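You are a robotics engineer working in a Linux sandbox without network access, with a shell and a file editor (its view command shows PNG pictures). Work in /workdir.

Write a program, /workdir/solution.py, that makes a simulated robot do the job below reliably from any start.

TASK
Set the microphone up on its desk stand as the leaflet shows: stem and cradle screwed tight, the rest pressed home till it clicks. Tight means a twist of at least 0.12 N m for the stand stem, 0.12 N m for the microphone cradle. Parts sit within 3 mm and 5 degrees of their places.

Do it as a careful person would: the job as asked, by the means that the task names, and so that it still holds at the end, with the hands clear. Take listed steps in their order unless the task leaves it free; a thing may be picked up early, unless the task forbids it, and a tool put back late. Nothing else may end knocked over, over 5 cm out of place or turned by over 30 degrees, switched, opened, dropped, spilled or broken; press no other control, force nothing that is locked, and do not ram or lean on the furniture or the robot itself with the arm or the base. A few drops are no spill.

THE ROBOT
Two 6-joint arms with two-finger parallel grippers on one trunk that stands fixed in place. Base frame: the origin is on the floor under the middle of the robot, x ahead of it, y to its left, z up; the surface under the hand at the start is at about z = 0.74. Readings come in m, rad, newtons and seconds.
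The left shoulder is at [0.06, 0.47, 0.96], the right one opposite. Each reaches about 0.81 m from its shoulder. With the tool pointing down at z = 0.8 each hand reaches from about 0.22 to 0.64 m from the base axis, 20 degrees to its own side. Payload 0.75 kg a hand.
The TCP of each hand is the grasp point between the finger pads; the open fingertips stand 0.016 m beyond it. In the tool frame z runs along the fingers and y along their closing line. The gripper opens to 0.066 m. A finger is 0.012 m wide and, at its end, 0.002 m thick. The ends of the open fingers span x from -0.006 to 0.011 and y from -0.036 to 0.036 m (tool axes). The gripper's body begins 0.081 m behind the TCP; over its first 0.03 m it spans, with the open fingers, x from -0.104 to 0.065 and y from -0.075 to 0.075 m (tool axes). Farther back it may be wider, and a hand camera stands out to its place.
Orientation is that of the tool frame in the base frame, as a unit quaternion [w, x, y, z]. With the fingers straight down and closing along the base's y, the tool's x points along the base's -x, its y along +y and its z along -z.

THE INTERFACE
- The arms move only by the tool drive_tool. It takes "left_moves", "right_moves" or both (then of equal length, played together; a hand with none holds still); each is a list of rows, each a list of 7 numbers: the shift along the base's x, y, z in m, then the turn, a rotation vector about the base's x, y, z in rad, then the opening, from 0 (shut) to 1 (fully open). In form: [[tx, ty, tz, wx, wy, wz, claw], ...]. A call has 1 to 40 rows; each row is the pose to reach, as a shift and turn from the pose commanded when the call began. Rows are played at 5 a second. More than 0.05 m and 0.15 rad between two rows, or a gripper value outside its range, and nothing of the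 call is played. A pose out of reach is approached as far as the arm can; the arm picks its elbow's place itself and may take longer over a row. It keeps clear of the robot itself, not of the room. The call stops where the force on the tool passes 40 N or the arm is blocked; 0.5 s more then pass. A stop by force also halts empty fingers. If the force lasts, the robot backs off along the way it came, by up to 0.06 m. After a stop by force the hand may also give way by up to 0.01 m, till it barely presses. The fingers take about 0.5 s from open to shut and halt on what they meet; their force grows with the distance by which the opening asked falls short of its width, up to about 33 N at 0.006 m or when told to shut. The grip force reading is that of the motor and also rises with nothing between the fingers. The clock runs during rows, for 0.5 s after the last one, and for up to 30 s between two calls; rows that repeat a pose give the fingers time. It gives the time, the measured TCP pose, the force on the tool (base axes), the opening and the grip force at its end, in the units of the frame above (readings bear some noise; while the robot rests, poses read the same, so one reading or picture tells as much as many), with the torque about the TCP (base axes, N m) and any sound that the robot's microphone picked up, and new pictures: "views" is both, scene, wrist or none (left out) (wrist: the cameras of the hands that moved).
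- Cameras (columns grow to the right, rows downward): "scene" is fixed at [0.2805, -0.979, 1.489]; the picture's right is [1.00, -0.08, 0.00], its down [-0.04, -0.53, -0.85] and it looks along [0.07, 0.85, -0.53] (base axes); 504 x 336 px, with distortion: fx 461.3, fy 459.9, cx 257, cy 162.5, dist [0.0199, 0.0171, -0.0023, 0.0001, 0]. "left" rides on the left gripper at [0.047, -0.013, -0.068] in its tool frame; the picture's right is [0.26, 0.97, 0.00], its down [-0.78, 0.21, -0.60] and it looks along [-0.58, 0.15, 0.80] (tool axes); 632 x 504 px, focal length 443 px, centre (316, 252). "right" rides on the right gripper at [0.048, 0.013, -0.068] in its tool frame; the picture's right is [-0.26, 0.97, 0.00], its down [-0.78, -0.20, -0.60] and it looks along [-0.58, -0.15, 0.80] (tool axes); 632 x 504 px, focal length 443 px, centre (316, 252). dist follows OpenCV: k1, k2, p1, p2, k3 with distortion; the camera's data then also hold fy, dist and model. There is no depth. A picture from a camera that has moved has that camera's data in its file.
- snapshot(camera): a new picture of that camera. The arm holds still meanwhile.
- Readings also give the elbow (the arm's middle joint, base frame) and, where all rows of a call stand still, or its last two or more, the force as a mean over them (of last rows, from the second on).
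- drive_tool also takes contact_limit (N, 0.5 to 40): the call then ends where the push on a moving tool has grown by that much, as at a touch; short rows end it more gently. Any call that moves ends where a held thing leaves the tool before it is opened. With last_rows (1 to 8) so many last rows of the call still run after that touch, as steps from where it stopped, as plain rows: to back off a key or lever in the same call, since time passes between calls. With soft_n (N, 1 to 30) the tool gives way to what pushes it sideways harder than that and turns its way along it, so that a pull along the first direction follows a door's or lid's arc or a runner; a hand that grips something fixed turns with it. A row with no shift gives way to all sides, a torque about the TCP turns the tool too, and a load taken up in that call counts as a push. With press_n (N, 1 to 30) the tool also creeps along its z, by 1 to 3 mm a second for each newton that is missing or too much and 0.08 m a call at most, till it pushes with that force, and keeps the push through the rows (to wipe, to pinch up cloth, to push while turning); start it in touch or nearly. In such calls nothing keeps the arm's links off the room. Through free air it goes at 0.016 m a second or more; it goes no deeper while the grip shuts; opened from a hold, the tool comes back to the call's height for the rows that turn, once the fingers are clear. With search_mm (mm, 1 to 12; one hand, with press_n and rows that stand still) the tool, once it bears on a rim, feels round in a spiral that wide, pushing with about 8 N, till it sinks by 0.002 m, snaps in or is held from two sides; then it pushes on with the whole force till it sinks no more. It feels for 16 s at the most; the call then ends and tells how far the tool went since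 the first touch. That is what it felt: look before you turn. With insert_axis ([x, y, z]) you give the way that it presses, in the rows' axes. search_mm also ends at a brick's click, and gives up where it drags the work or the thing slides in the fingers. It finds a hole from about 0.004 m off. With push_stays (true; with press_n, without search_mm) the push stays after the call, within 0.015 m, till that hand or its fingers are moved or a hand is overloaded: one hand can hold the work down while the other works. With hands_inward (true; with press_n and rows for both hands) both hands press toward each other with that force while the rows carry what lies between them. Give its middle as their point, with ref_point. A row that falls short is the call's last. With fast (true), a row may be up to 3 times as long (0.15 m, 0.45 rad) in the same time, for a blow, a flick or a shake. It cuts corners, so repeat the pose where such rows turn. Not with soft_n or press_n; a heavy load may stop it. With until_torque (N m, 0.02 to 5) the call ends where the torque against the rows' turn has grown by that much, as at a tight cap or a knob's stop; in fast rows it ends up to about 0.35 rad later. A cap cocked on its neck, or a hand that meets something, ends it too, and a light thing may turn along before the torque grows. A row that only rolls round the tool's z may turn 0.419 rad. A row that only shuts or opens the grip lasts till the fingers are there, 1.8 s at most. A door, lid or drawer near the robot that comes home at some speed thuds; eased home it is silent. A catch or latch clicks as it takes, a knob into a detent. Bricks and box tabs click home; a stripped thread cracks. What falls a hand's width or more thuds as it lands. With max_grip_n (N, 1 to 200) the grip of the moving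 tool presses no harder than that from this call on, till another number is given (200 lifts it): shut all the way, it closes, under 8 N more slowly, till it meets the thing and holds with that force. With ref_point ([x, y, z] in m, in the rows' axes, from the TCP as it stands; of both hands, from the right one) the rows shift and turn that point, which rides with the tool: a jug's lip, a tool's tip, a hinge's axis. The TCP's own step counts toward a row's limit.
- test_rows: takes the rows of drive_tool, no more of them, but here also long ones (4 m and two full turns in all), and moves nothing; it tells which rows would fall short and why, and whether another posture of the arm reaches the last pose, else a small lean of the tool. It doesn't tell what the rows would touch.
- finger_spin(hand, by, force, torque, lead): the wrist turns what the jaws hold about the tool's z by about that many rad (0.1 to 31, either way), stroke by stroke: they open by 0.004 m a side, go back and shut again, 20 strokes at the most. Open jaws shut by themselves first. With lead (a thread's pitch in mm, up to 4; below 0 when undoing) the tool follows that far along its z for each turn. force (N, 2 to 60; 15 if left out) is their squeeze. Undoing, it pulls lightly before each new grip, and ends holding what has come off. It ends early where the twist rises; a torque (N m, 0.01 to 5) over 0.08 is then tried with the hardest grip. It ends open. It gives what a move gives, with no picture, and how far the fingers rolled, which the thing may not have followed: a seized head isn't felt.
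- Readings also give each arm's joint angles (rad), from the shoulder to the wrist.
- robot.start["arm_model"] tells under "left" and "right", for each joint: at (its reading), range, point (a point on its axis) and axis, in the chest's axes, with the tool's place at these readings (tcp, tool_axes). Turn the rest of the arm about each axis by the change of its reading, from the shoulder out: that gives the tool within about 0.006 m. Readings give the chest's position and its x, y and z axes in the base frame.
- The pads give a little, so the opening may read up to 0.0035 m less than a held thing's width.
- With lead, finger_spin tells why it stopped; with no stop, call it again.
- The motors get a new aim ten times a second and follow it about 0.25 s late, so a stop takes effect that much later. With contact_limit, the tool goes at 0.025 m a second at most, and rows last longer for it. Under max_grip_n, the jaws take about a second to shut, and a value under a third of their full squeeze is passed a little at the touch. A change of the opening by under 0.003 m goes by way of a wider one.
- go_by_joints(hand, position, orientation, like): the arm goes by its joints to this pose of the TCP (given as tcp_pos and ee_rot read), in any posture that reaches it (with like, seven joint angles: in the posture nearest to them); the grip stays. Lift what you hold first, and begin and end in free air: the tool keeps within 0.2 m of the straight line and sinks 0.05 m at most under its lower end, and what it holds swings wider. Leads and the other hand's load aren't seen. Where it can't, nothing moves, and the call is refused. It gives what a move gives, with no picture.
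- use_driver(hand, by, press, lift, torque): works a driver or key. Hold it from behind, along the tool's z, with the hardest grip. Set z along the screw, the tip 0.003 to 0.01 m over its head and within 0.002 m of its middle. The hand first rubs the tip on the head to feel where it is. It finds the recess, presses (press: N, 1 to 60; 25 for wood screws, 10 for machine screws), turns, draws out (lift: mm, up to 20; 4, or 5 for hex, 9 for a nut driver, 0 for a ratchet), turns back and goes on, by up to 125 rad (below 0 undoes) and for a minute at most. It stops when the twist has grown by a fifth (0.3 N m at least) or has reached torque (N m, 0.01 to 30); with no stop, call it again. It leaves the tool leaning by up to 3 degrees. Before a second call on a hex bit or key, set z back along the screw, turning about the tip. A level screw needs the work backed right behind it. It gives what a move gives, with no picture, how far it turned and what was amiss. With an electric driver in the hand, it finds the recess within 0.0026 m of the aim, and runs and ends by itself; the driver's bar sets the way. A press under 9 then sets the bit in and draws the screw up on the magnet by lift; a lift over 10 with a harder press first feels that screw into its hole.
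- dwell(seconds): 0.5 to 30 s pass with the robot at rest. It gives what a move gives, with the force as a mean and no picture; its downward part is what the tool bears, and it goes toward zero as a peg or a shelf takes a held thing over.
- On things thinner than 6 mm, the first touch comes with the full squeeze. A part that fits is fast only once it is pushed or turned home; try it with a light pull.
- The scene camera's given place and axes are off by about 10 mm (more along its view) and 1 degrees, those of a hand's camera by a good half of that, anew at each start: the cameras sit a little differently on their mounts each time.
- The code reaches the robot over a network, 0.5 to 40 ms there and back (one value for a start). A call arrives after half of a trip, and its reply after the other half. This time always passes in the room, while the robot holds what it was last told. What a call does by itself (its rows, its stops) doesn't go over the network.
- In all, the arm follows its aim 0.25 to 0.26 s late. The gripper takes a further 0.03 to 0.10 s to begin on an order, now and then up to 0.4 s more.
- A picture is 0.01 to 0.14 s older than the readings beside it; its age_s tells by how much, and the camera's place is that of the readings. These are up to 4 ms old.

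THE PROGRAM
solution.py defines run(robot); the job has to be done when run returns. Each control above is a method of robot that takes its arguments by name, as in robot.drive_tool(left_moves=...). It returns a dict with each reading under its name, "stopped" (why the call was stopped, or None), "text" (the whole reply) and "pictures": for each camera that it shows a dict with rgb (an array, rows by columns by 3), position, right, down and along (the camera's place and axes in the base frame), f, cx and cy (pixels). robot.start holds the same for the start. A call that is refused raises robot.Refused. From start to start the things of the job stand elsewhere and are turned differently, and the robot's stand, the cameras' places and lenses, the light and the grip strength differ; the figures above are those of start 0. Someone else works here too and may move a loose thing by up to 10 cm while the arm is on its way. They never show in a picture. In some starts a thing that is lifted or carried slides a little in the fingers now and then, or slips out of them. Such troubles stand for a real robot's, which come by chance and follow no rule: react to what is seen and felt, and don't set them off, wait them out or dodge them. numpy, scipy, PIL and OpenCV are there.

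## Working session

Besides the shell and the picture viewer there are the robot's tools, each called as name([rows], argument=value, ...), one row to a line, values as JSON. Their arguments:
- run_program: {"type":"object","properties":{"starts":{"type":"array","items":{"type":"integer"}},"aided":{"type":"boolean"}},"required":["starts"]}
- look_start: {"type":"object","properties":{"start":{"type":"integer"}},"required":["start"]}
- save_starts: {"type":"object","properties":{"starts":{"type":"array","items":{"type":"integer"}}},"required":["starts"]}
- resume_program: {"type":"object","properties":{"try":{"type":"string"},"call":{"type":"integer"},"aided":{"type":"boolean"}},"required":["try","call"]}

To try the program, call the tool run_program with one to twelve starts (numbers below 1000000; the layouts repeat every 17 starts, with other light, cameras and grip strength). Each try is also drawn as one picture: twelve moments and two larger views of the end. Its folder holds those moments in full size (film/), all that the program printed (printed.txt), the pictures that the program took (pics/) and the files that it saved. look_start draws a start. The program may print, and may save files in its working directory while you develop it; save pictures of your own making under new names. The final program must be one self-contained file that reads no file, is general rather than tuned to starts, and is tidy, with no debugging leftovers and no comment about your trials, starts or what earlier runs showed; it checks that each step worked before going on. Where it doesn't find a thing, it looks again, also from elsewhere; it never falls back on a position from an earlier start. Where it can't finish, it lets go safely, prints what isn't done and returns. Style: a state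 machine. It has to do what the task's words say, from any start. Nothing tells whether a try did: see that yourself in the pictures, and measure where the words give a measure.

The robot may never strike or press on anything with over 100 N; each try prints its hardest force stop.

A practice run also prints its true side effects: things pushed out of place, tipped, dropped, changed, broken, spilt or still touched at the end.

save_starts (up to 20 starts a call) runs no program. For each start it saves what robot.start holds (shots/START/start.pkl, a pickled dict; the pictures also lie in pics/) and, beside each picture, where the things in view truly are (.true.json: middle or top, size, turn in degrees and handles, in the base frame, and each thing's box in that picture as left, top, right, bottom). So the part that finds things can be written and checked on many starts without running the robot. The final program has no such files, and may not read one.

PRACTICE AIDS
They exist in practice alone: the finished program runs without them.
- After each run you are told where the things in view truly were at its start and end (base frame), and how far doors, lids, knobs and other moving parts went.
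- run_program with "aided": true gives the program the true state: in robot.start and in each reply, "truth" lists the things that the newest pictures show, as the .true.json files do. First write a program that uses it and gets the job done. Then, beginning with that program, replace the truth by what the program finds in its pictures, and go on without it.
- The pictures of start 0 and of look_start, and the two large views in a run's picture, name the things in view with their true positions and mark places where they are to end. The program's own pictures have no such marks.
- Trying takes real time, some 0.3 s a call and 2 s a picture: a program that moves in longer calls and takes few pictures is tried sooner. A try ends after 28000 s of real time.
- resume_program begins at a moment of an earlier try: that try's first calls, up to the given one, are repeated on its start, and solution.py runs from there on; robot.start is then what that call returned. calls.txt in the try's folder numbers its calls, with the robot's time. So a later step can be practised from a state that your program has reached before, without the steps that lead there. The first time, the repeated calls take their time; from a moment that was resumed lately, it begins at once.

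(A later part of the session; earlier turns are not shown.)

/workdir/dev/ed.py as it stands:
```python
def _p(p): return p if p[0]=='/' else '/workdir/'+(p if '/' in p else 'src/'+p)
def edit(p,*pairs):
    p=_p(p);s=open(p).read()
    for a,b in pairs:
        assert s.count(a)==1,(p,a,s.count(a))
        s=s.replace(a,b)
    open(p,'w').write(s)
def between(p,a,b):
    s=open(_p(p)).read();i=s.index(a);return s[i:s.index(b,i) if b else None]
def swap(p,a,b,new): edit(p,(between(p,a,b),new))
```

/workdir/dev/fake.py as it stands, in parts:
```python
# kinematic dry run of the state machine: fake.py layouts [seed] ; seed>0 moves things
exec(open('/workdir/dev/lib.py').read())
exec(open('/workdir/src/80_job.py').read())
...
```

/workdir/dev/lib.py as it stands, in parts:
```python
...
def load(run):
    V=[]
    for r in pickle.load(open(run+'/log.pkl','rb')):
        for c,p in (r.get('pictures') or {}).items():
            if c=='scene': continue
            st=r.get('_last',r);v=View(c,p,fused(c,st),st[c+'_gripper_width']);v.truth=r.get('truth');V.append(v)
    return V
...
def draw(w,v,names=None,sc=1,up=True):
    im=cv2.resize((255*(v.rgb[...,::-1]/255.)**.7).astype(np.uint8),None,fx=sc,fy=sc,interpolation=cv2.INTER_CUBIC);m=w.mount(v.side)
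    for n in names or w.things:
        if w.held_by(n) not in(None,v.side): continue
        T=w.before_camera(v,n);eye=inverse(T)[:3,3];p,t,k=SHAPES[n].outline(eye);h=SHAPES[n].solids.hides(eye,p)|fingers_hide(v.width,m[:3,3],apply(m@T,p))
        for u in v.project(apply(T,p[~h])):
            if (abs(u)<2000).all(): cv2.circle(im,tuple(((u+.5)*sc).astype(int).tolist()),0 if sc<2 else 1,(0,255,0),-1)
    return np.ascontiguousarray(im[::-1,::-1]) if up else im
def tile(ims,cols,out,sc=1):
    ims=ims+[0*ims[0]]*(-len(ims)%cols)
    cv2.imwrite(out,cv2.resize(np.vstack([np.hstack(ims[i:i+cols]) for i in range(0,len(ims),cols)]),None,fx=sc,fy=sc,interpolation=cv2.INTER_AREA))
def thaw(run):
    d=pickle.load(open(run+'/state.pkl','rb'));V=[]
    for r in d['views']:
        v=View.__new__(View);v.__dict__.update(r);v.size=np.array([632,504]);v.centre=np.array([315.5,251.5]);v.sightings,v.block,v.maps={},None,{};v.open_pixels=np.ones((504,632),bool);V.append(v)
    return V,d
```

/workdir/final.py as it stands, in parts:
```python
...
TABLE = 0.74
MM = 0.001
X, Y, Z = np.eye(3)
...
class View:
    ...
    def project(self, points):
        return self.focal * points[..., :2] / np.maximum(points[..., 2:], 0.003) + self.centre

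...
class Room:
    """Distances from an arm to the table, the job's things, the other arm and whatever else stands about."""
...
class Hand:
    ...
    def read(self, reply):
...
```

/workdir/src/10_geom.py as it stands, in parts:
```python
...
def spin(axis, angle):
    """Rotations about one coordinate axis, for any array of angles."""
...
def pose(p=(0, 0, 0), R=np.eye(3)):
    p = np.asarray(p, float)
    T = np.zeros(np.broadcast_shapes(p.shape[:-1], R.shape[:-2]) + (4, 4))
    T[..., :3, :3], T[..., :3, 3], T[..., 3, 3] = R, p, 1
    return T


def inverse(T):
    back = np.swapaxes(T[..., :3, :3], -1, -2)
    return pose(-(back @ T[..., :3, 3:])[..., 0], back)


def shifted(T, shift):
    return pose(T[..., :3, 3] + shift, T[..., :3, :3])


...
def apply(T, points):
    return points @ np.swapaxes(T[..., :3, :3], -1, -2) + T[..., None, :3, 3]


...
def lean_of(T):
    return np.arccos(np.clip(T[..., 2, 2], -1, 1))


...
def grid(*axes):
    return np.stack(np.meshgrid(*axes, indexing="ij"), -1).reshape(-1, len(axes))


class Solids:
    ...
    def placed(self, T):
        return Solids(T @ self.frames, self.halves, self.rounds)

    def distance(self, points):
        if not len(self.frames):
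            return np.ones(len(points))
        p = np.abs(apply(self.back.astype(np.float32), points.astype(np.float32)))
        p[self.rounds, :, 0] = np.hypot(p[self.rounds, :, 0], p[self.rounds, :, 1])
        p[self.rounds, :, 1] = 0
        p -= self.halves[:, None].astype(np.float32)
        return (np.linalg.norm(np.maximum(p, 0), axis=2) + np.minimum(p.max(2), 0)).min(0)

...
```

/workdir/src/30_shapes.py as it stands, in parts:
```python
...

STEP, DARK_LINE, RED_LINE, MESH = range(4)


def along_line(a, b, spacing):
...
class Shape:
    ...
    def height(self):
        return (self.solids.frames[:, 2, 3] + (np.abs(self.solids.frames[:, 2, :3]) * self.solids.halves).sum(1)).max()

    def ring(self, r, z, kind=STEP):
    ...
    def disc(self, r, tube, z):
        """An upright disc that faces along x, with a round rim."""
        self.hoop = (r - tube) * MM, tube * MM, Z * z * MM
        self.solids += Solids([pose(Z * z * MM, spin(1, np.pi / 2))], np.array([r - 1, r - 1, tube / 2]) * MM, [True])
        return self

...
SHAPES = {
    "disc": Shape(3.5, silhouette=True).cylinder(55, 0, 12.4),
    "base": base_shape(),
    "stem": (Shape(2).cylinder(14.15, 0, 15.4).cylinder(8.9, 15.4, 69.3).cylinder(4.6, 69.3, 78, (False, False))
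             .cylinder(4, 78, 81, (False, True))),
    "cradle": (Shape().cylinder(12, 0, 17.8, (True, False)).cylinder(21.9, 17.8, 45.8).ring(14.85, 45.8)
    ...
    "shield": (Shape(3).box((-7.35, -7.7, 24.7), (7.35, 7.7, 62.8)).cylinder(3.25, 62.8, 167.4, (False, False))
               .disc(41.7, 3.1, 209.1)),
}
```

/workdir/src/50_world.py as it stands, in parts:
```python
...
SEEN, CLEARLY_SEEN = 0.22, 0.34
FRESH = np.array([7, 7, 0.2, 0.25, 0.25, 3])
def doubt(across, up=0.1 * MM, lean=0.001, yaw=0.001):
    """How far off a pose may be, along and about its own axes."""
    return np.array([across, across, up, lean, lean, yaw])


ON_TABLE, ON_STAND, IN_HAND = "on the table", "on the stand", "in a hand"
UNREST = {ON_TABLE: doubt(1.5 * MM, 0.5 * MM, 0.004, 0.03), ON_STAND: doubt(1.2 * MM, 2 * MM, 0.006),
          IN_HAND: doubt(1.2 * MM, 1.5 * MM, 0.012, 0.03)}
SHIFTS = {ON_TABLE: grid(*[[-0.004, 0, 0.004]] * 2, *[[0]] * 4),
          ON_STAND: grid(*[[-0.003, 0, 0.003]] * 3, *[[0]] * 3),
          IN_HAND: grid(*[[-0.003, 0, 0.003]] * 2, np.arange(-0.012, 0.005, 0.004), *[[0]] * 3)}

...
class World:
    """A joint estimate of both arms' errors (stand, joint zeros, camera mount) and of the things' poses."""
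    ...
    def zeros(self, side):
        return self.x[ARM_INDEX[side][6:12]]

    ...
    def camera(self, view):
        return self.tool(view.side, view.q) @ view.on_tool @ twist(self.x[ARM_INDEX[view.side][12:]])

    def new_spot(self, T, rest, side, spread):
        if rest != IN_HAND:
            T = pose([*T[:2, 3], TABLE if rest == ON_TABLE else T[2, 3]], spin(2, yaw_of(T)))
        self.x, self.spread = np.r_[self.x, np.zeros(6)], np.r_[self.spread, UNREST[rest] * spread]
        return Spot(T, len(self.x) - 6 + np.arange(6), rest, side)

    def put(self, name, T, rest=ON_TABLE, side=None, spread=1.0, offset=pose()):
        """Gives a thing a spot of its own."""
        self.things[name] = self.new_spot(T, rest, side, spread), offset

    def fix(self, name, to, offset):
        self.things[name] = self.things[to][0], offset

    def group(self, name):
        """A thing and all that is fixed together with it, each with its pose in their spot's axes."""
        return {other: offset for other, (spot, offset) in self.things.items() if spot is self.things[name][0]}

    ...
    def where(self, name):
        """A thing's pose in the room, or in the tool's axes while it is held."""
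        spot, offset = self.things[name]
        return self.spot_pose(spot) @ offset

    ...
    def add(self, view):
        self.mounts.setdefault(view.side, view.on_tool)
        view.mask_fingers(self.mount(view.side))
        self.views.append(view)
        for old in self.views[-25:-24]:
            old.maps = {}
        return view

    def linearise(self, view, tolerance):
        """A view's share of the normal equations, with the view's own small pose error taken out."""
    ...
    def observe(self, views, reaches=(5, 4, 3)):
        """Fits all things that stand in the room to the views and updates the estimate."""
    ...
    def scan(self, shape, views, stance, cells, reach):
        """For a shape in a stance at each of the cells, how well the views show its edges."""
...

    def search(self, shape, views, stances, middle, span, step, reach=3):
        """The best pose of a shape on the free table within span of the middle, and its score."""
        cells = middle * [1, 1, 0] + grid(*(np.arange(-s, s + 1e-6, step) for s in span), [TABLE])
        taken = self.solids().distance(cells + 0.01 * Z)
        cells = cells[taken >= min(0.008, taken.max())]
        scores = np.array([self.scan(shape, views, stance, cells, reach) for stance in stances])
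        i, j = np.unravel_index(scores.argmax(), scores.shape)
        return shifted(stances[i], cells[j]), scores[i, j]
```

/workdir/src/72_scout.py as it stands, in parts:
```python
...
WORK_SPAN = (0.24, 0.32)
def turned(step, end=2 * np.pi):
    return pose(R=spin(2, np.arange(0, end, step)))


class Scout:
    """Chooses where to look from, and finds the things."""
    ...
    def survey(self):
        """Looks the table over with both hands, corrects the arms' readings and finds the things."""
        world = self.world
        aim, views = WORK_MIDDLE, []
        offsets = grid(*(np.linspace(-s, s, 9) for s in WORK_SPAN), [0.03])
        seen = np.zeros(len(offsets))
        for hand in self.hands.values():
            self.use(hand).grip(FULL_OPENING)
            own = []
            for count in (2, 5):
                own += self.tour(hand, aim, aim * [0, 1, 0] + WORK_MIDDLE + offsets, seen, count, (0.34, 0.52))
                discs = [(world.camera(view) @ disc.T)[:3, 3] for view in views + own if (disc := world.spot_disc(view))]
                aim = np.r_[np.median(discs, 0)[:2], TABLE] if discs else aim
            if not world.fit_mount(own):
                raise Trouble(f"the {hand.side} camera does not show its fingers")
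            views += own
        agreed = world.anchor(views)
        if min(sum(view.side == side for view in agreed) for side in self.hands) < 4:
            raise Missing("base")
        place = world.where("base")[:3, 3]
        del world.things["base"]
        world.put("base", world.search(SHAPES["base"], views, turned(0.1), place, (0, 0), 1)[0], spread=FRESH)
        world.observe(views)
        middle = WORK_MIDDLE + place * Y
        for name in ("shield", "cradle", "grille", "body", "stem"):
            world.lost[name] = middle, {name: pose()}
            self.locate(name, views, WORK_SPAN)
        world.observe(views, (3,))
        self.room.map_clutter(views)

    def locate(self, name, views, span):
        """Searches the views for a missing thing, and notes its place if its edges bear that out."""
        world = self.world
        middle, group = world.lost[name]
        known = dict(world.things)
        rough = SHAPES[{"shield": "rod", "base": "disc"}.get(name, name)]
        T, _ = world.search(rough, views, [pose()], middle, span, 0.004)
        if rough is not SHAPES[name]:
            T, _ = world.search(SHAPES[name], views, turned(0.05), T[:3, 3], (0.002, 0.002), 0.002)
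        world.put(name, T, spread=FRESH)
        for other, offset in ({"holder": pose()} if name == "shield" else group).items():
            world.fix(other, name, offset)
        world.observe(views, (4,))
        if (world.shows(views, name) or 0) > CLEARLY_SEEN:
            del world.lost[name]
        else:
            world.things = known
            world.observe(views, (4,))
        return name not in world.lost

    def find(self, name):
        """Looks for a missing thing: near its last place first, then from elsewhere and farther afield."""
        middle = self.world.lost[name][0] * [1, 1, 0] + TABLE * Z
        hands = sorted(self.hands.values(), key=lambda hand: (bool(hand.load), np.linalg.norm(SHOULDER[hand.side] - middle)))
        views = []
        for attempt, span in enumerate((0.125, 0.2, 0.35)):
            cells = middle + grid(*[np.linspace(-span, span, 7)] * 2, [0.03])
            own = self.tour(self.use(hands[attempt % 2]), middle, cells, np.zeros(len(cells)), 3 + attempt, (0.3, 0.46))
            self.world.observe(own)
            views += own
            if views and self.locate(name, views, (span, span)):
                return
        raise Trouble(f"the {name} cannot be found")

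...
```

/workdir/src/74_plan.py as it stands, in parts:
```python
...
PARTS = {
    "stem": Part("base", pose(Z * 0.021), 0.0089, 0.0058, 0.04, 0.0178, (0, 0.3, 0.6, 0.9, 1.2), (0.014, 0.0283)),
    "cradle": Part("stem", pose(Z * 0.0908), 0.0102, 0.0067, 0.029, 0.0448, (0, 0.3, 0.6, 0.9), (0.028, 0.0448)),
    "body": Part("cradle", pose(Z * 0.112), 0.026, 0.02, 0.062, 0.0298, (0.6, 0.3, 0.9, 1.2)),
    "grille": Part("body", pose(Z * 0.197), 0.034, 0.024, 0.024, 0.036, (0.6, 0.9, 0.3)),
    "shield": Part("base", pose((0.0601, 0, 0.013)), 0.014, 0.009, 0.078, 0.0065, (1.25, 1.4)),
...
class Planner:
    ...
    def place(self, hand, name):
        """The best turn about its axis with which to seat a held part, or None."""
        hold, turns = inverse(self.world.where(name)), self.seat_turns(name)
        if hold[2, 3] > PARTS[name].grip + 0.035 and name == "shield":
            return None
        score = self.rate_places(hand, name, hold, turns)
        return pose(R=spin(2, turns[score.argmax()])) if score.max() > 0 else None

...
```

run_program(starts=[0,1,4,5], aided=true)

```text
start 0: the program ran to its end; ended at 233 s after 128 calls; force stops 0; side effects: mic stem was dropped, not set down; mic body was dropped, not set down; picture: runs/040_start0/film.png
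truly, at the start (base frame, m): stand stem middle [0.481, 0.239, 0.78], turned -10.0 degrees; microphone cradle middle [0.312, -0.148, 0.763], turned 145.0 degrees; microphone body middle [0.344, -0.064, 0.799], turned 163.0 degrees; mesh grille middle [0.54, 0.062, 0.766], turned -33.0 degrees; pop shield middle [0.413, 0.164, 0.869], turned -58.0 degrees; shield holder middle [0.413, 0.164, 0.752], turned -58.0 degrees; new valve middle [0.45, 0.32, 0.791], turned -90.0 degrees; thumb nut middle [0.456, 0.427, 0.892], turned -90.0 degrees; stand base middle [0.44, 0.022, 0.758], turned -90.0 degrees; cassette album middle [0.435, -0.335, 0.774], turned -22.0 degrees; valve holder middle [0.45, 0.32, 0.751], turned -90.0 degrees; brown mailer left inner wall middle [0.265, -0.373, 0.741], turned to 0.0 degrees (shut 90.0, open 0.0); valve guard middle [0.456, 0.495, 0.859], turned -90.0 degrees; milky valve middle [0.456, 0.469, 0.828], turned -90.0 degrees; preamp gain knob middle [0.413, 0.431, 0.764], turned to -140.0 degrees (shut -140.0, open 140.0); brown mailer left wall top middle [0.265, -0.413, 0.741], turned to 0.0 degrees (shut 90.0, open 0.0)
truly, at the end (base frame, m): stand stem middle [0.352, 0.222, 0.752], turned -86.0 degrees; microphone cradle middle [0.398, -0.142, 0.762], turned -37.0 degrees; microphone body middle [0.332, -0.115, 0.755], turned 166.0 degrees; mesh grille middle [0.642, -0.022, 0.771], turned -32.0 degrees; pop shield middle [0.454, 0.034, 0.765], turned -25.0 degrees; thumb nut middle [0.456, 0.563, 0.892], turned -90.0 degrees; valve guard middle [0.456, 0.495, 0.859], turned -90.0 degrees; thumb nut middle [0.456, 0.427, 0.892], turned -90.0 degrees; milky valve middle [0.456, 0.469, 0.828], turned -90.0 degrees; valve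 preamp middle [0.48, 0.495, 0.817], turned -90.0 degrees; new valve middle [0.45, 0.32, 0.791], turned -90.0 degrees; scrap tray middle [0.47, 0.675, 0.754], turned -88.0 degrees; valve holder middle [0.45, 0.32, 0.751], turned -90.0 degrees; leaflet middle [0.819, 0.495, 0.873], turned -90.0 degrees; brown mailer left outer wall middle [0.265, -0.454, 0.741], turned to -0.0 degrees (shut 90.0, open 0.0); brown mailer left wall top middle [0.265, -0.413, 0.741], turned to 0.0 degrees (shut 90.0, open 0.0)
truly, parts that move: brown mailer left inner wall turns from 90 (shut) to 0 (open) degrees: 0 at the start, 0 to 0 on the way, 0 at the end; preamp gain knob turns from -140 (shut) to 140 (open) degrees: -140 at the start, -140 to -140 on the way, -140 at the end; brown mailer left wall top turns from 90 (shut) to 0 (open) degrees: 0 at the start, 0 to 0 on the way, 0 at the end; brown mailer left lid wing turns from 90 (shut) to 0 (open) degrees: 0 at the start, 0 to 0 on the way, 0 at the end; brown mailer left back ear turns from 90 (shut) to 0 (open) degrees: 0 at the start, 0 to 0 on the way, 0 at the end; brown mailer lid turns from 90 (shut) to 0 (open) degrees: -0 at the start, -0 to -0 on the way, -0 at the end; brown mailer left outer wall turns from 90 (shut) to 0 (open) degrees: -0 at the start, -0 to -0 on the way, -0 at the end; brown mailer left front ear turns from 90 (shut) to 0 (open) degrees: -0 at the start, -0 to -0 on the way, -0 at the end
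stem h 0.12 from [0.471 0.244 0.9  ] {'centre': [0.352, 0.222, 0.752], 'yaw': -86.0, 'tilt': 95, 'size': [0.028, 0.028, 0.081]}
cradle h 0.0 from [ 0.315 -0.145  0.779] {'centre': [0.398, -0.142, 0.762], 'yaw': -37.0, 'tilt': 90, 'size': [0.044, 0.043, 0.046]}
body h 0.12 from [ 0.352 -0.047  0.897] {'centre': [0.332, -0.115, 0.755], 'yaw': 166.0, 'tilt': 90, 'size': [0.03, 0.029, 0.119]}
grille trouble the grille is not where it was
Trouble: the grille is not where it was
shield h 0.05 from [0.401 0.186 0.833] {'centre': [0.454, 0.034, 0.765], 'yaw': -25.0, 'tilt': 100, 'size': [0.016, 0.084, 0.243]}
128 calls, cpu 23 ['not put on', 'not put on', 'not put on', 'not put on', 'not put on']

start 1: the program ran to its end; ended at 222 s after 126 calls; force stops 0; side effects: mic grille is still touched; picture: runs/040_start1/film.png
truly, at the start (base frame, m): stand stem middle [0.409, 0.164, 0.78], turned 84.0 degrees; microphone cradle middle [0.286, 0.028, 0.763], turned 50.0 degrees; microphone body middle [0.293, -0.108, 0.799], turned 72.0 degrees; mesh grille middle [0.527, 0.168, 0.766], turned 5.0 degrees; pop shield middle [0.578, 0.093, 0.869], turned -68.0 degrees; new valve middle [0.45, 0.32, 0.791], turned -90.0 degrees; stand base middle [0.44, 0.022, 0.758], turned -90.0 degrees; valve holder middle [0.45, 0.32, 0.751], turned -90.0 degrees; shield holder middle [0.578, 0.093, 0.752], turned -68.0 degrees; preamp gain knob middle [0.413, 0.431, 0.764], turned to -140.0 degrees (shut -140.0, open 140.0); milky valve middle [0.456, 0.469, 0.828], turned -90.0 degrees; valve guard middle [0.456, 0.495, 0.859], turned -90.0 degrees; cassette album middle [0.435, -0.335, 0.774], turned -22.0 degrees; valve middle [0.456, 0.521, 0.828],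 turned -90.0 degrees; thumb nut middle [0.456, 0.563, 0.892], turned -90.0 degrees
truly, at the end (base frame, m): stand stem middle [0.482, 0.13, 0.752], turned 65.0 degrees; microphone cradle middle [0.287, 0.09, 0.763], turned 50.0 degrees; microphone body middle [0.36, -0.153, 0.755], turned 57.0 degrees; mesh grille middle [0.192, 0.49, 0.758], turned -49.0 degrees; pop shield middle [0.53, 0.12, 0.761], turned -73.0 degrees; stand base middle [0.44, 0.022, 0.758], turned -90.0 degrees; new valve middle [0.45, 0.32, 0.791], turned -90.0 degrees; thumb nut middle [0.456, 0.427, 0.892], turned -90.0 degrees; valve holder middle [0.45, 0.32, 0.751], turned -90.0 degrees; shield holder middle [0.578, 0.093, 0.752], turned -68.0 degrees; brown mailer left outer wall middle [0.265, -0.454, 0.741], turned to -0.0 degrees (shut 90.0, open 0.0); brown mailer left back ear middle [0.358, -0.47, 0.741], turned to 0.0 degrees (shut 90.0, open 0.0); brown mailer left inner wall middle [0.265, -0.373, 0.741], turned to 0.0 degrees (shut 90.0, open 0.0); brown mailer middle [0.265, -0.58, 0.741], turned -90.0 degrees; brown mailer back wall middle [0.359, -0.58, 0.741], turned to -0.0 degrees (shut 90.0, open 0.0); preamp gain knob middle [0.413, 0.431, 0.764], turned to -140.0 degrees (shut -140.0, open 140.0)
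truly, parts that move: preamp gain knob turns from -140 (shut) to 140 (open) degrees: -140 at the start, -140 to -140 on the way, -140 at the end; brown mailer left lid wing turns from 90 (shut) to 0 (open) degrees: 0 at the start, 0 to 0 on the way, 0 at the end; brown mailer left back ear turns from 90 (shut) to 0 (open) degrees: 0 at the start, 0 to 0 on the way, 0 at the end; brown mailer lid turns from 90 (shut) to 0 (open) degrees: -0 at the start, -0 to -0 on the way, -0 at the end; brown mailer tuck flap turns from 90 (shut) to 0 (open) degrees: -0 at the start, -0 to -0 on the way, -0 at the end; brown mailer back wall turns from 90 (shut) to 0 (open) degrees: -0 at the start, -0 to -0 on the way, -0 at the end; brown mailer left outer wall turns from 90 (shut) to 0 (open) degrees: -0 at the start, -0 to -0 on the way, -0 at the end; brown mailer left inner wall turns from 90 (shut) to 0 (open) degrees: 0 at the start, 0 to 0 on the way, 0 at the end
stem h 0.0 from [0.421 0.163 0.779] {'centre': [0.49, 0.15, 0.752], 'yaw': 74.0, 'tilt': 95, 'size': [0.028, 0.028, 0.081]}
cradle trouble the cradle is not where it was
Trouble: the cradle is not where it was
body h 0.12 from [ 0.303 -0.111  0.892] {'centre': [0.36, -0.153, 0.755], 'yaw': 57.0, 'tilt': 90, 'size': [0.03, 0.029, 0.119]}
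grille h 0.12 from [0.524 0.168 0.896] {'centre': [0.192, 0.49, 0.758], 'yaw': -49.0, 'tilt': 91, 'size': [0.036, 0.036, 0.052]}
shield h 0.05 from [0.594 0.095 0.831] {'centre': [0.53, 0.12, 0.761], 'yaw': -73.0, 'tilt': 90, 'size': [0.016, 0.084, 0.243]}
126 calls, cpu 22 ['not put on', 'not put on', 'not put on', 'not put on', 'not put on']

start 4: the program ran to its end; ended at 229 s after 128 calls; force stops 0; side effects: pop shield is still touched; picture: runs/040_start4/film.png
truly, at the start (base frame, m): stand stem middle [0.406, -0.258, 0.78], turned -138.0 degrees; microphone cradle middle [0.308, -0.127, 0.763], turned 148.0 degrees; microphone body middle [0.538, -0.263, 0.799], turned -134.0 degrees; mesh grille middle [0.396, -0.02, 0.766], turned 164.0 degrees; pop shield middle [0.504, 0.045, 0.869], turned -33.0 degrees; new valve middle [0.45, 0.17, 0.791], turned -90.0 degrees; thumb nut middle [0.456, 0.277, 0.892], turned -90.0 degrees; stand base middle [0.44, -0.128, 0.758], turned -90.0 degrees; shield holder middle [0.504, 0.045, 0.752], turned -33.0 degrees; valve holder middle [0.45, 0.17, 0.751], turned -90.0 degrees; preamp gain knob middle [0.413, 0.281, 0.764], turned to -140.0 degrees (shut -140.0, open 140.0); milky valve middle [0.456, 0.319, 0.828], turned -90.0 degrees; valve guard middle [0.456, 0.345, 0.859], turned -90.0 degrees
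truly, at the end (base frame, m): stand stem middle [0.399, -0.382, 0.752], turned 23.0 degrees; microphone cradle middle [0.308, -0.04, 0.763], turned 148.0 degrees; microphone body middle [0.528, -0.288, 0.799], turned -131.0 degrees; mesh grille middle [0.479, 0.011, 0.766], turned 60.0 degrees; pop shield middle [0.325, 0.023, 1.103], turned 8.0 degrees; thumb nut middle [0.456, 0.413, 0.892], turned -90.0 degrees; valve guard middle [0.456, 0.345, 0.859], turned -90.0 degrees; thumb nut middle [0.456, 0.277, 0.892], turned -90.0 degrees; valve middle [0.456, 0.371, 0.828], turned -90.0 degrees; new valve middle [0.45, 0.17, 0.791], turned -90.0 degrees; milky valve middle [0.456, 0.319, 0.828], turned -90.0 degrees; shield holder middle [0.504, 0.045, 0.752], turned -34.0 degrees; stand base middle [0.44, -0.128, 0.758], turned -90.0 degrees; valve holder middle [0.45, 0.17, 0.751], turned -90.0 degrees; preamp gain knob middle [0.413, 0.281, 0.764], turned to -140.0 degrees (shut -140.0, open 140.0); valve preamp middle [0.48, 0.345, 0.817], turned -90.0 degrees
truly, parts that move: preamp gain knob turns from -140 (shut) to 140 (open) degrees: -140 at the start, -140 to -140 on the way, -140 at the end; brown mailer left lid wing turns from 90 (shut) to 0 (open) degrees: 0 at the start, 0 to 0 on the way, 0 at the end; brown mailer left inner wall turns from 90 (shut) to 0 (open) degrees: 0 at the start, 0 to 0 on the way, 0 at the end; brown mailer left back ear turns from 90 (shut) to 0 (open) degrees: 0 at the start, 0 to 0 on the way, 0 at the end; brown mailer left wall top turns from 90 (shut) to 0 (open) degrees: 0 at the start, 0 to 0 on the way, 0 at the end; brown mailer left outer wall turns from 90 (shut) to 0 (open) degrees: -0 at the start, -0 to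 -0 on the way, -0 at the end; brown mailer left front ear turns from 90 (shut) to 0 (open) degrees: -0 at the start, -0 to -0 on the way, -0 at the end
stem h 0.05 from [ 0.413 -0.262  0.827] {'centre': [0.399, -0.382, 0.752], 'yaw': 23.0, 'tilt': 95, 'size': [0.028, 0.028, 0.081]}
cradle trouble the cradle is not where it was
Trouble: the cradle is not where it was
body h 0.0 from [ 0.534 -0.271  0.777] {'centre': [0.528, -0.288, 0.799], 'yaw': -131.0, 'tilt': 0, 'size': [0.03, 0.029, 0.119]}
grille h 0.12 from [ 0.404 -0.012  0.9  ] {'centre': [0.479, 0.011, 0.766], 'yaw': 60.0, 'tilt': 180, 'size': [0.036, 0.036, 0.052]}
shield h 0.0 from [0.52  0.066 0.783] {'centre': [0.325, 0.023, 1.103], 'yaw': 8.0, 'tilt': 66, 'size': [0.016, 0.084, 0.243]}
128 calls, cpu 22 ['not put on', 'not put on', 'not put on', 'not put on', 'not put on']

start 5: the program ran to its end; ended at 216 s after 127 calls; force stops 0; side effects: none; picture: runs/040_start5/film.png
truly, at the start (base frame, m): stand stem middle [0.496, -0.011, 0.78], turned -37.0 degrees; microphone cradle middle [0.575, -0.226, 0.763], turned 5.0 degrees; microphone body middle [0.328, -0.008, 0.799], turned -114.0 degrees; mesh grille middle [0.3, -0.227, 0.766], turned 59.0 degrees; pop shield middle [0.579, -0.045, 0.869], turned -56.0 degrees; thumb nut middle [0.456, 0.277, 0.892], turned -90.0 degrees; new valve middle [0.45, 0.17, 0.791], turned -90.0 degrees; valve holder middle [0.45, 0.17, 0.751], turned -90.0 degrees; cassette album middle [0.435, -0.485, 0.774], turned -22.0 degrees; stand base middle [0.44, -0.128, 0.758], turned -90.0 degrees; valve guard middle [0.456, 0.345, 0.859], turned -90.0 degrees; milky valve middle [0.456, 0.319, 0.828], turned -90.0 degrees; preamp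 gain knob middle [0.413, 0.281, 0.764], turned to -140.0 degrees (shut -140.0, open 140.0); valve middle [0.456, 0.371, 0.828], turned -90.0 degrees; shield holder middle [0.579, -0.045, 0.752], turned -56.0 degrees; valve preamp middle [0.48, 0.345, 0.817], turned -90.0 degrees
truly, at the end (base frame, m): stand stem middle [0.488, -0.026, 0.78], turned -34.0 degrees; microphone cradle middle [0.594, -0.316, 0.763], turned 6.0 degrees; microphone body middle [0.308, -0.043, 0.755], turned -31.0 degrees; mesh grille middle [0.272, -0.194, 0.759], turned 59.0 degrees; pop shield middle [0.648, 0.031, 0.777], turned -27.0 degrees; thumb nut middle [0.456, 0.413, 0.892], turned -90.0 degrees; stand base middle [0.44, -0.128, 0.758], turned -90.0 degrees; valve guard middle [0.456, 0.345, 0.859], turned -90.0 degrees; thumb nut middle [0.456, 0.277, 0.892], turned -90.0 degrees; milky valve middle [0.456, 0.319, 0.828], turned -90.0 degrees; new valve middle [0.45, 0.17, 0.791], turned -90.0 degrees; shield holder middle [0.579, -0.045, 0.752], turned -56.0 degrees; valve holder middle [0.45, 0.17, 0.751], turned -90.0 degrees; scrap tray middle [0.47, 0.525, 0.754], turned -88.0 degrees; valve preamp middle [0.48, 0.345, 0.817], turned -90.0 degrees
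truly, parts that move: preamp gain knob turns from -140 (shut) to 140 (open) degrees: -140 at the start, -140 to -140 on the way, -140 at the end; brown mailer left inner wall turns from 90 (shut) to 0 (open) degrees: 0 at the start, 0 to 0 on the way, 0 at the end; brown mailer left lid wing turns from 90 (shut) to 0 (open) degrees: 0 at the start, 0 to 0 on the way, 0 at the end; brown mailer left wall top turns from 90 (shut) to 0 (open) degrees: 0 at the start, 0 to 0 on the way, 0 at the end; brown mailer left outer wall turns from 90 (shut) to 0 (open) degrees: -0 at the start, -0 to -0 on the way, -0 at the end; brown mailer left back ear turns from 90 (shut) to 0 (open) degrees: 0 at the start, 0 to 0 on the way, 0 at the end; brown mailer left front ear turns from 90 (shut) to 0 (open) degrees: -0 at the start, -0 to -0 on the way, -0 at the end
stem h 0.0 from [ 0.492 -0.023  0.775] {'centre': [0.488, -0.026, 0.78], 'yaw': -34.0, 'tilt': 0, 'size': [0.028, 0.028, 0.081]}
cradle trouble the cradle is not where it was
Trouble: the cradle is not where it was
body h 0.12 from [0.342 0.008 0.896] {'centre': [0.308, -0.043, 0.755], 'yaw': -31.0, 'tilt': 90, 'size': [0.03, 0.029, 0.119]}
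grille h 0.0 from [ 0.303 -0.225  0.778] {'centre': [0.272, -0.194, 0.759], 'yaw': 59.0, 'tilt': 90, 'size': [0.036, 0.036, 0.052]}
shield h 0.05 from [ 0.568 -0.056  0.828] {'centre': [0.648, 0.031, 0.777], 'yaw': -27.0, 'tilt': 89, 'size': [0.016, 0.084, 0.243]}
127 calls, cpu 23 ['not put on', 'not put on', 'not put on', 'not put on', 'not put on']
```

```bash
cd /workdir && export OMP_NUM_THREADS=1 OPENBLAS_NUM_THREADS=1 && cat > dev/z2.py <<'EOF'
exec(open('/workdir/dev/lib.py').read())
ims=[]
for s in (0,1,4,5):
    run='/workdir/runs/040_start%d'%s;V,d=thaw(run)
    for i in pickle.load(open(run+'/drops.pkl','rb')):
        v=V[i['views'][0]];im=np.ascontiguousarray((255*(v.rgb[::-1,::-1,::-1]/255.)**.7).astype(np.uint8));cv2.putText(im,'%d %s'%(s,i['name']),(10,40),0,1.3,(0,0,255),3);ims.append(im)
tile(ims,4,'/tmp/a.jpg',.62)
EOF
python dev/z2.py; tail -30 runs/037_start19/log.txt | cut -c1-160; sed -n 150,162p runs/037_start19/calls.txt | cut -c1-250
```

```text
  shows cradle 3 0.1 [0.289 0.121 0.74 ]
  shows cradle 7 0.15 [0.294 0.11  0.74 ]
  shows cradle 12 0.1 [0.292 0.116 0.74 ]
== 321 t634 recover cradle left
== 325 t643 find cradle left
  shows cradle 3 0.13 [0.289 0.121 0.74 ]
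  shows cradle 7 0.1 [0.29  0.118 0.74 ]
  shows cradle 12 0.12 [0.292 0.116 0.74 ]
== 353 t704 recover cradle left
== 357 t713 find cradle left
  shows cradle 3 0.09 [0.297 0.109 0.74 ]
  shows cradle 7 0.13 [0.297 0.105 0.74 ]
  shows cradle 12 0.12 [0.296 0.112 0.74 ]
== 389 t781 recover cradle left
== 393 t790 find cradle left
  shows cradle 3 0.08 [0.293 0.109 0.74 ]
  shows cradle 7 0.16 [0.296 0.109 0.74 ]
  shows cradle 12 0.12 [0.296 0.108 0.74 ]
== 421 t850 recover cradle left
== 425 t859 find cradle left
  shows cradle 3 0.1 [0.293 0.113 0.74 ]
  shows cradle 7 0.16 [0.294 0.11  0.74 ]
  shows cradle 12 0.11 [0.294 0.112 0.74 ]
== 453 t922 recover cradle left
== 457 t930 find cradle left
  shows cradle 3 0.08 [0.293 0.117 0.74 ]
  shows cradle 7 0.14 [0.294 0.114 0.74 ]
  shows cradle 12 0.14 [0.292 0.116 0.74 ]
== 485 t990 recover cradle left
== 485 t990 give_up cradle left
150 277.1 s snapshot
151 278.4 s drive_tool
152 283.9 s drive_tool
153 283.9 s snapshot
154 285.0 s drive_tool
155 286.4 s drive_tool
156 286.4 s snapshot
157 287.5 s drive_tool
158 290.3 s drive_tool
159 291.2 s drive_tool
160 293.5 s drive_tool
161 294.4 s drive_tool
162 295.5 s drive_tool
```

View /tmp/a.jpg

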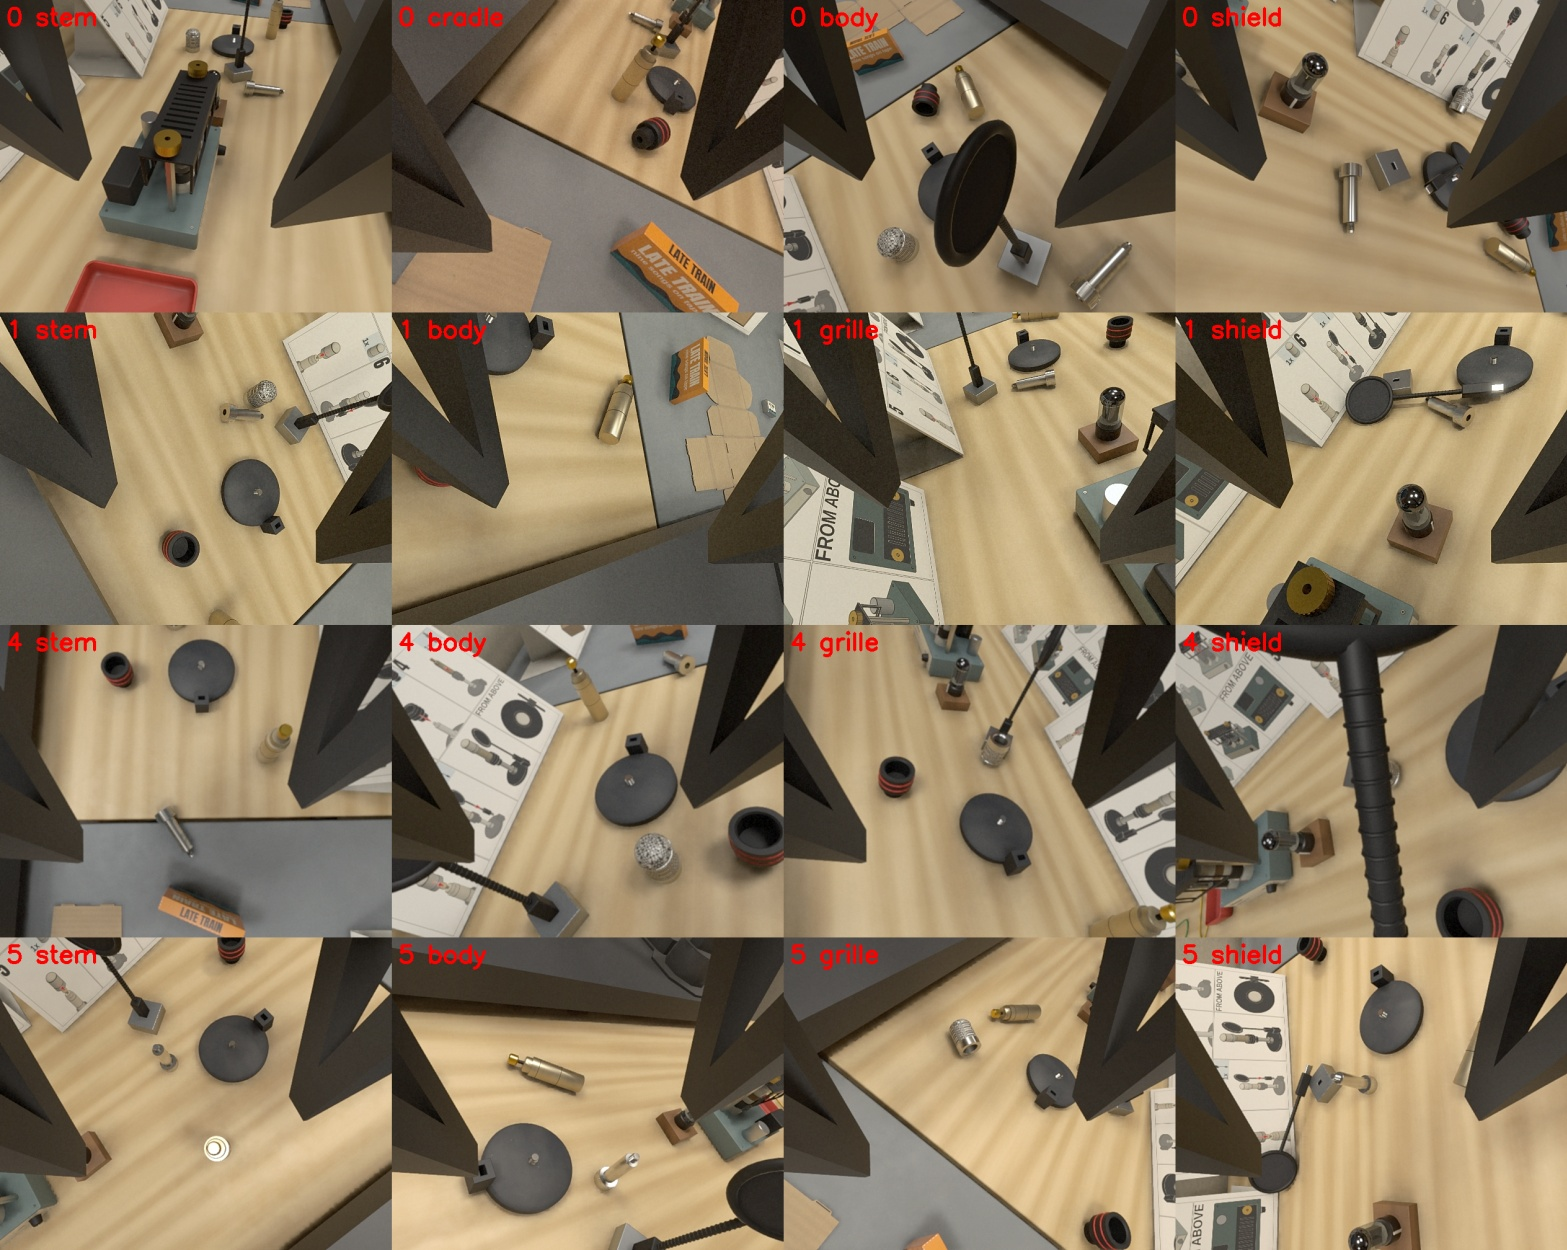

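```bash
cd /workdir && export OMP_NUM_THREADS=1 OPENBLAS_NUM_THREADS=1 && cp -r src bak/src_e && cat > /tmp/e2.py <<'EOF'
exec(open('/workdir/dev/ed.py').read())
edit('10_geom.py',("""    def distance(self, points):
""","""    def spans(self):
        \"\"\"The lowest and the highest z of each solid.\"\"\"
        half = (np.abs(self.frames[:, 2, :3]) * self.halves).sum(1)
        return self.frames[:, 2, 3] - half, self.frames[:, 2, 3] + half

    def distance(self, points):
"""))
edit('30_shapes.py',("""        return (self.solids.frames[:, 2, 3] + (np.abs(self.solids.frames[:, 2, :3]) * self.solids.halves).sum(1)).max()
""","""        return self.solids.spans()[1].max()

    def width(self, z):
        low, high = self.solids.spans()
        return 2 * self.solids.halves[(low <= z) & (z <= high), 1].max(initial=0)

    def stance(self, pitch):
        \"\"\"The pose in which it rests at z = 0 when tipped by a pitch, with its middle over the origin.\"\"\"
        T = pose(R=spin(1, pitch)) @ pose(-self.hoop[2] if self.hoop else -self.height / 2 * Z)
        return shifted(T, -self.solids.placed(T).spans()[0].min() * Z)
"""),
("STEP, DARK_LINE, RED_LINE, MESH = range(4)\n","STEP, DARK_LINE, RED_LINE, MESH = range(4)\nDISC_TOP = 0.0124\n"),
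("""               .disc(41.7, 3.1, 209.1)),
}""","""               .disc(41.7, 3.1, 209.1)),
}
FALLEN_PITCHES = {"stem": (1.668,), "cradle": (np.pi / 2, np.pi), "body": (np.pi / 2,), "grille": (np.pi / 2, np.pi),
                  "shield": (1.593,)}"""))
edit('50_world.py',
('ON_TABLE, ON_STAND, IN_HAND = "on the table", "on the stand", "in a hand"','ON_TABLE, ON_STAND, IN_HAND, FALLEN = "on the table", "on the stand", "in a hand", "fallen"'),
("IN_HAND: doubt(1.2 * MM, 1.5 * MM, 0.012, 0.03)}","IN_HAND: doubt(1.2 * MM, 1.5 * MM, 0.012, 0.03), FALLEN: doubt(2 * MM, 2 * MM, 0.03, 0.03)}"),
("np.arange(-0.012, 0.005, 0.004), *[[0]] * 3)}","np.arange(-0.012, 0.005, 0.004), *[[0]] * 3),\n          FALLEN: grid(*[[-0.005, 0, 0.005]] * 3, *[[0]] * 3)}"),
("        if rest != IN_HAND:\n","        if rest in (ON_TABLE, ON_STAND):\n"))
swap('50_world.py',"    def search(self",None,'''    def free_places(self, middle, span, step):
        """Points within span of the middle on which a thing may rest: on the free table or on the base."""
        cells = middle * [1, 1, 0] + grid(*(np.arange(-s, s + 1e-6, step) for s in span), [TABLE])
        solids = self.solids()
        cells[solids.distance(cells + DISC_TOP / 2 * Z) < 0, 2] += DISC_TOP
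        return cells[solids.distance(cells + 0.01 * Z) > 0.008]

    def search(self, shape, views, stances, cells, reach=3):
        """The stance and the cell at which the views show a shape best."""
        scores = np.array([self.scan(shape, views, stance, cells, reach) for stance in stances])
        i, j = np.unravel_index(scores.argmax(), scores.shape)
        return stances[i], cells[j]
''')
edit('72_scout.py',("""world.search(SHAPES["base"], views, turned(0.1), place, (0, 0), 1)[0], spread=FRESH)""","""shifted(*world.search(SHAPES["base"], views, turned(0.1), place[None])), spread=FRESH)"""),
("            self.locate(name, views, WORK_SPAN)\n","            self.locate(name, views, [self.standing(name, views, WORK_SPAN)])\n"),
("            if views and self.locate(name, views, (span, span)):","            if views and self.locate(name, views, self.guesses(name, views, (span, span))):"))
swap('72_scout.py',"    def locate(self","    def find(self",'''    def standing(self, name, views, span):
        """The likeliest pose of a missing thing that stands upright, and what it rests on."""
        world = self.world
        rough = SHAPES[{"shield": "rod", "base": "disc"}.get(name, name)]
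        stance, cell = world.search(rough, views, [pose()], world.free_places(world.lost[name][0], span, 0.004))
        if rough is not SHAPES[name]:
            stance, cell = world.search(SHAPES[name], views, turned(0.05), cell + grid(*[[-0.002, 0, 0.002]] * 2, [0]))
        return shifted(stance, cell), ON_TABLE if cell[2] == TABLE else FALLEN

    def fallen(self, name, views, span, pitch):
        """The likeliest pose of a missing part that has tipped over by about a pitch."""
        world, shape = self.world, SHAPES[name]
        coarse, fine = (turned(0.3), turned(0.06)) if pitch < np.pi else ([pose()], [pose()])
        cells = world.free_places(world.lost[name][0], span, 0.006)
        _, cell = world.search(shape, views[-5:], coarse @ shape.stance(pitch), cells, 5)
        stances = np.vstack([fine @ shape.stance(pitch + slope) for slope in (0, -0.12, 0.12)])
        return shifted(*world.search(shape, views[-5:], stances, cell + grid(*[np.arange(-3, 4) * 0.002] * 2, [0]))), FALLEN

    def guesses(self, name, views, span):
        """The ways in which a missing thing may have come to rest."""
        world = self.world
        yield self.standing(name, views, span)
        if list(world.lost[name][1]) != [name] or name == "base":
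            return
        if name == "shield" and "holder" in world.things:
            yield world.where("holder"), ON_STAND
        if "base" in world.things and PARTS[name].partner in world.group("base"):
            heights = grid([0], [0], np.arange(0, PARTS[name].entry + 0.003, 0.002))
            yield shifted(*world.search(SHAPES[name], views, [world.where("base") @ PARTS[name].seat], heights)), ON_STAND
        for pitch in FALLEN_PITCHES[name]:
            yield self.fallen(name, views, span, pitch)

    def locate(self, name, views, guesses):
        """Fits a missing thing to the views from each guess, and keeps the best if its edges bear it out."""
        world = self.world
        known, best, found = world.things, CLEARLY_SEEN, None
        for T, rest in guesses:
            world.things = dict(known)
            world.put(name, T, rest, spread=FRESH if rest == ON_TABLE else 4)
            for other, offset in world.lost[name][1].items():
                world.fix(other, name, offset)
            world.observe(views, (5, 4))
            if (quality := world.shows(views, name) or 0) > best:
                best, found = quality, world.things
            world.things = known
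        if found:
            world.things = found
            del world.lost[name]
        world.observe(views, (5, 4))
        return bool(found)

''')
edit('72_scout.py',("            world.lost[name] = middle, {name: pose()}\n","""            world.lost[name] = middle, dict.fromkeys([name] + ["holder"] * (name == "shield"), pose())\n"""))
EOF
python /tmp/e2.py; cat > dev/z3.py <<'EOF'
exec(open('/workdir/dev/lib.py').read())
ims=[]
def case(run,i):
    V,d=thaw(run);w=World();w.x=i['x'].copy();w.mounts=d['mounts'];name=i['name']
    w.spread=np.ones(36)*1e-4
    x0=w.x.copy()
    def solve(tolerance=60.):
        c=np.r_[x0,np.zeros(len(w.x)-36)]
        H,g=np.diag(w.spread**-2),-(w.x-c)/w.spread**2
        for view in w.views:
            if not view.block or np.abs(w.x[view.block[0]]-view.block[3]).max()>.001: view.block=w.linearise(view,tolerance)
            index,block,pull,at=view.block;H[np.ix_(index,index)]+=block;g[index]+=pull-block@(w.x[index]-at)
        w.x=w.x+np.linalg.solve(H,g)
    w.solve=solve
    for n,T in i['things'].items(): w.put(n,T)
    views=[w.add(V[k]) for k in i['views']];sc=Scout(w,Room(w),{});w.lost[name]=i['place'],{name:pose()}
    sh=w.shows;out=[]
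    def shows(v,n):
        r=sh(v,n);T=w.where(n);out.append('%.2f@%.0f'%(r or 0,np.degrees(lean_of(T))));return r
    w.shows=shows;t=time.time()
    ok=sc.locate(name,views,sc.guesses(name,views,(SPAN,SPAN)));s=''
    if ok:
        T=w.where(name);c=apply(T,Z[None]*(SHAPES[name].height/2+.004*(name=='shield')))[0];s='err %s tilt %.0f/%s'%(((c-i['truth']['centre'])*1e3).round(0),np.degrees(lean_of(T)),i['truth'].get('tilt'))
    print(run[-10:],name,*out,s,'%.1fs'%(time.time()-t),flush=True)
    if ok:
        for v in views:
            u=v.project(apply(inverse(w.camera(v)),c[None]))[0];R=130 if name=='shield' else 65
            im=draw(w,v,[name],1,False);ims.append(cv2.resize(cv2.getRectSubPix(im,(2*R,2*R),tuple(map(float,u)))[::-1,::-1],(260,260),interpolation=cv2.INTER_CUBIC))
SPAN=float(sys.argv[2]) if len(sys.argv)>2 else .16
for run in sorted(glob.glob('/workdir/runs/%s_*'%sys.argv[1])):
    for i in pickle.load(open(run+'/drops.pkl','rb')): case(run,i)
tile(ims,6,'/tmp/a.jpg')
EOF
python dev/z3.py 040
```

```text
040_start0 stem 0.17@0 0.07@0 0.35@95 err [ 3.  4. -1.] tilt 95/95 4.3s
040_start0 cradle 0.14@0 0.40@90 0.18@173 err [ 3. -3.  1.] tilt 90/90 3.7s
040_start0 body 0.15@0 0.45@90 err [ 3. -2. -1.] tilt 90/90 4.1s
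040_start0 shield 0.18@0 0.04@0 0.08@0 0.14@89  3.5s
040_start1 stem 0.18@0 0.05@0 0.47@96 err [ 4.  5. -1.] tilt 96/95 4.2s
040_start1 body 0.10@0 0.57@90 err [ 3.  2. -1.] tilt 90/90 4.1s
040_start1 grille 0.10@0 0.14@83 0.18@173  3.9s
040_start1 shield 0.30@0 0.11@0 0.09@0 0.33@86  3.5s
040_start4 stem 0.13@0 0.03@0 0.26@90  4.1s
040_start4 body 0.44@0 0.09@97 err [ 4.  6. -0.] tilt 0/0 4.0s
040_start4 grille 0.29@0 0.12@92 0.26@179  3.8s
040_start4 shield 0.15@0 0.05@0 0.06@0 0.07@91  3.4s
040_start5 stem 0.50@0 0.03@0 0.17@97 err [5. 3. 1.] tilt 0/0 4.3s
040_start5 body 0.17@0 0.61@90 err [ 4.  1. -1.] tilt 90/90 4.3s
040_start5 grille 0.19@0 0.53@89 0.19@173 err [ 5.  1. -1.] tilt 89/90 3.9s
040_start5 shield 0.15@0 0.07@0 0.06@0 0.20@99  3.4s
```

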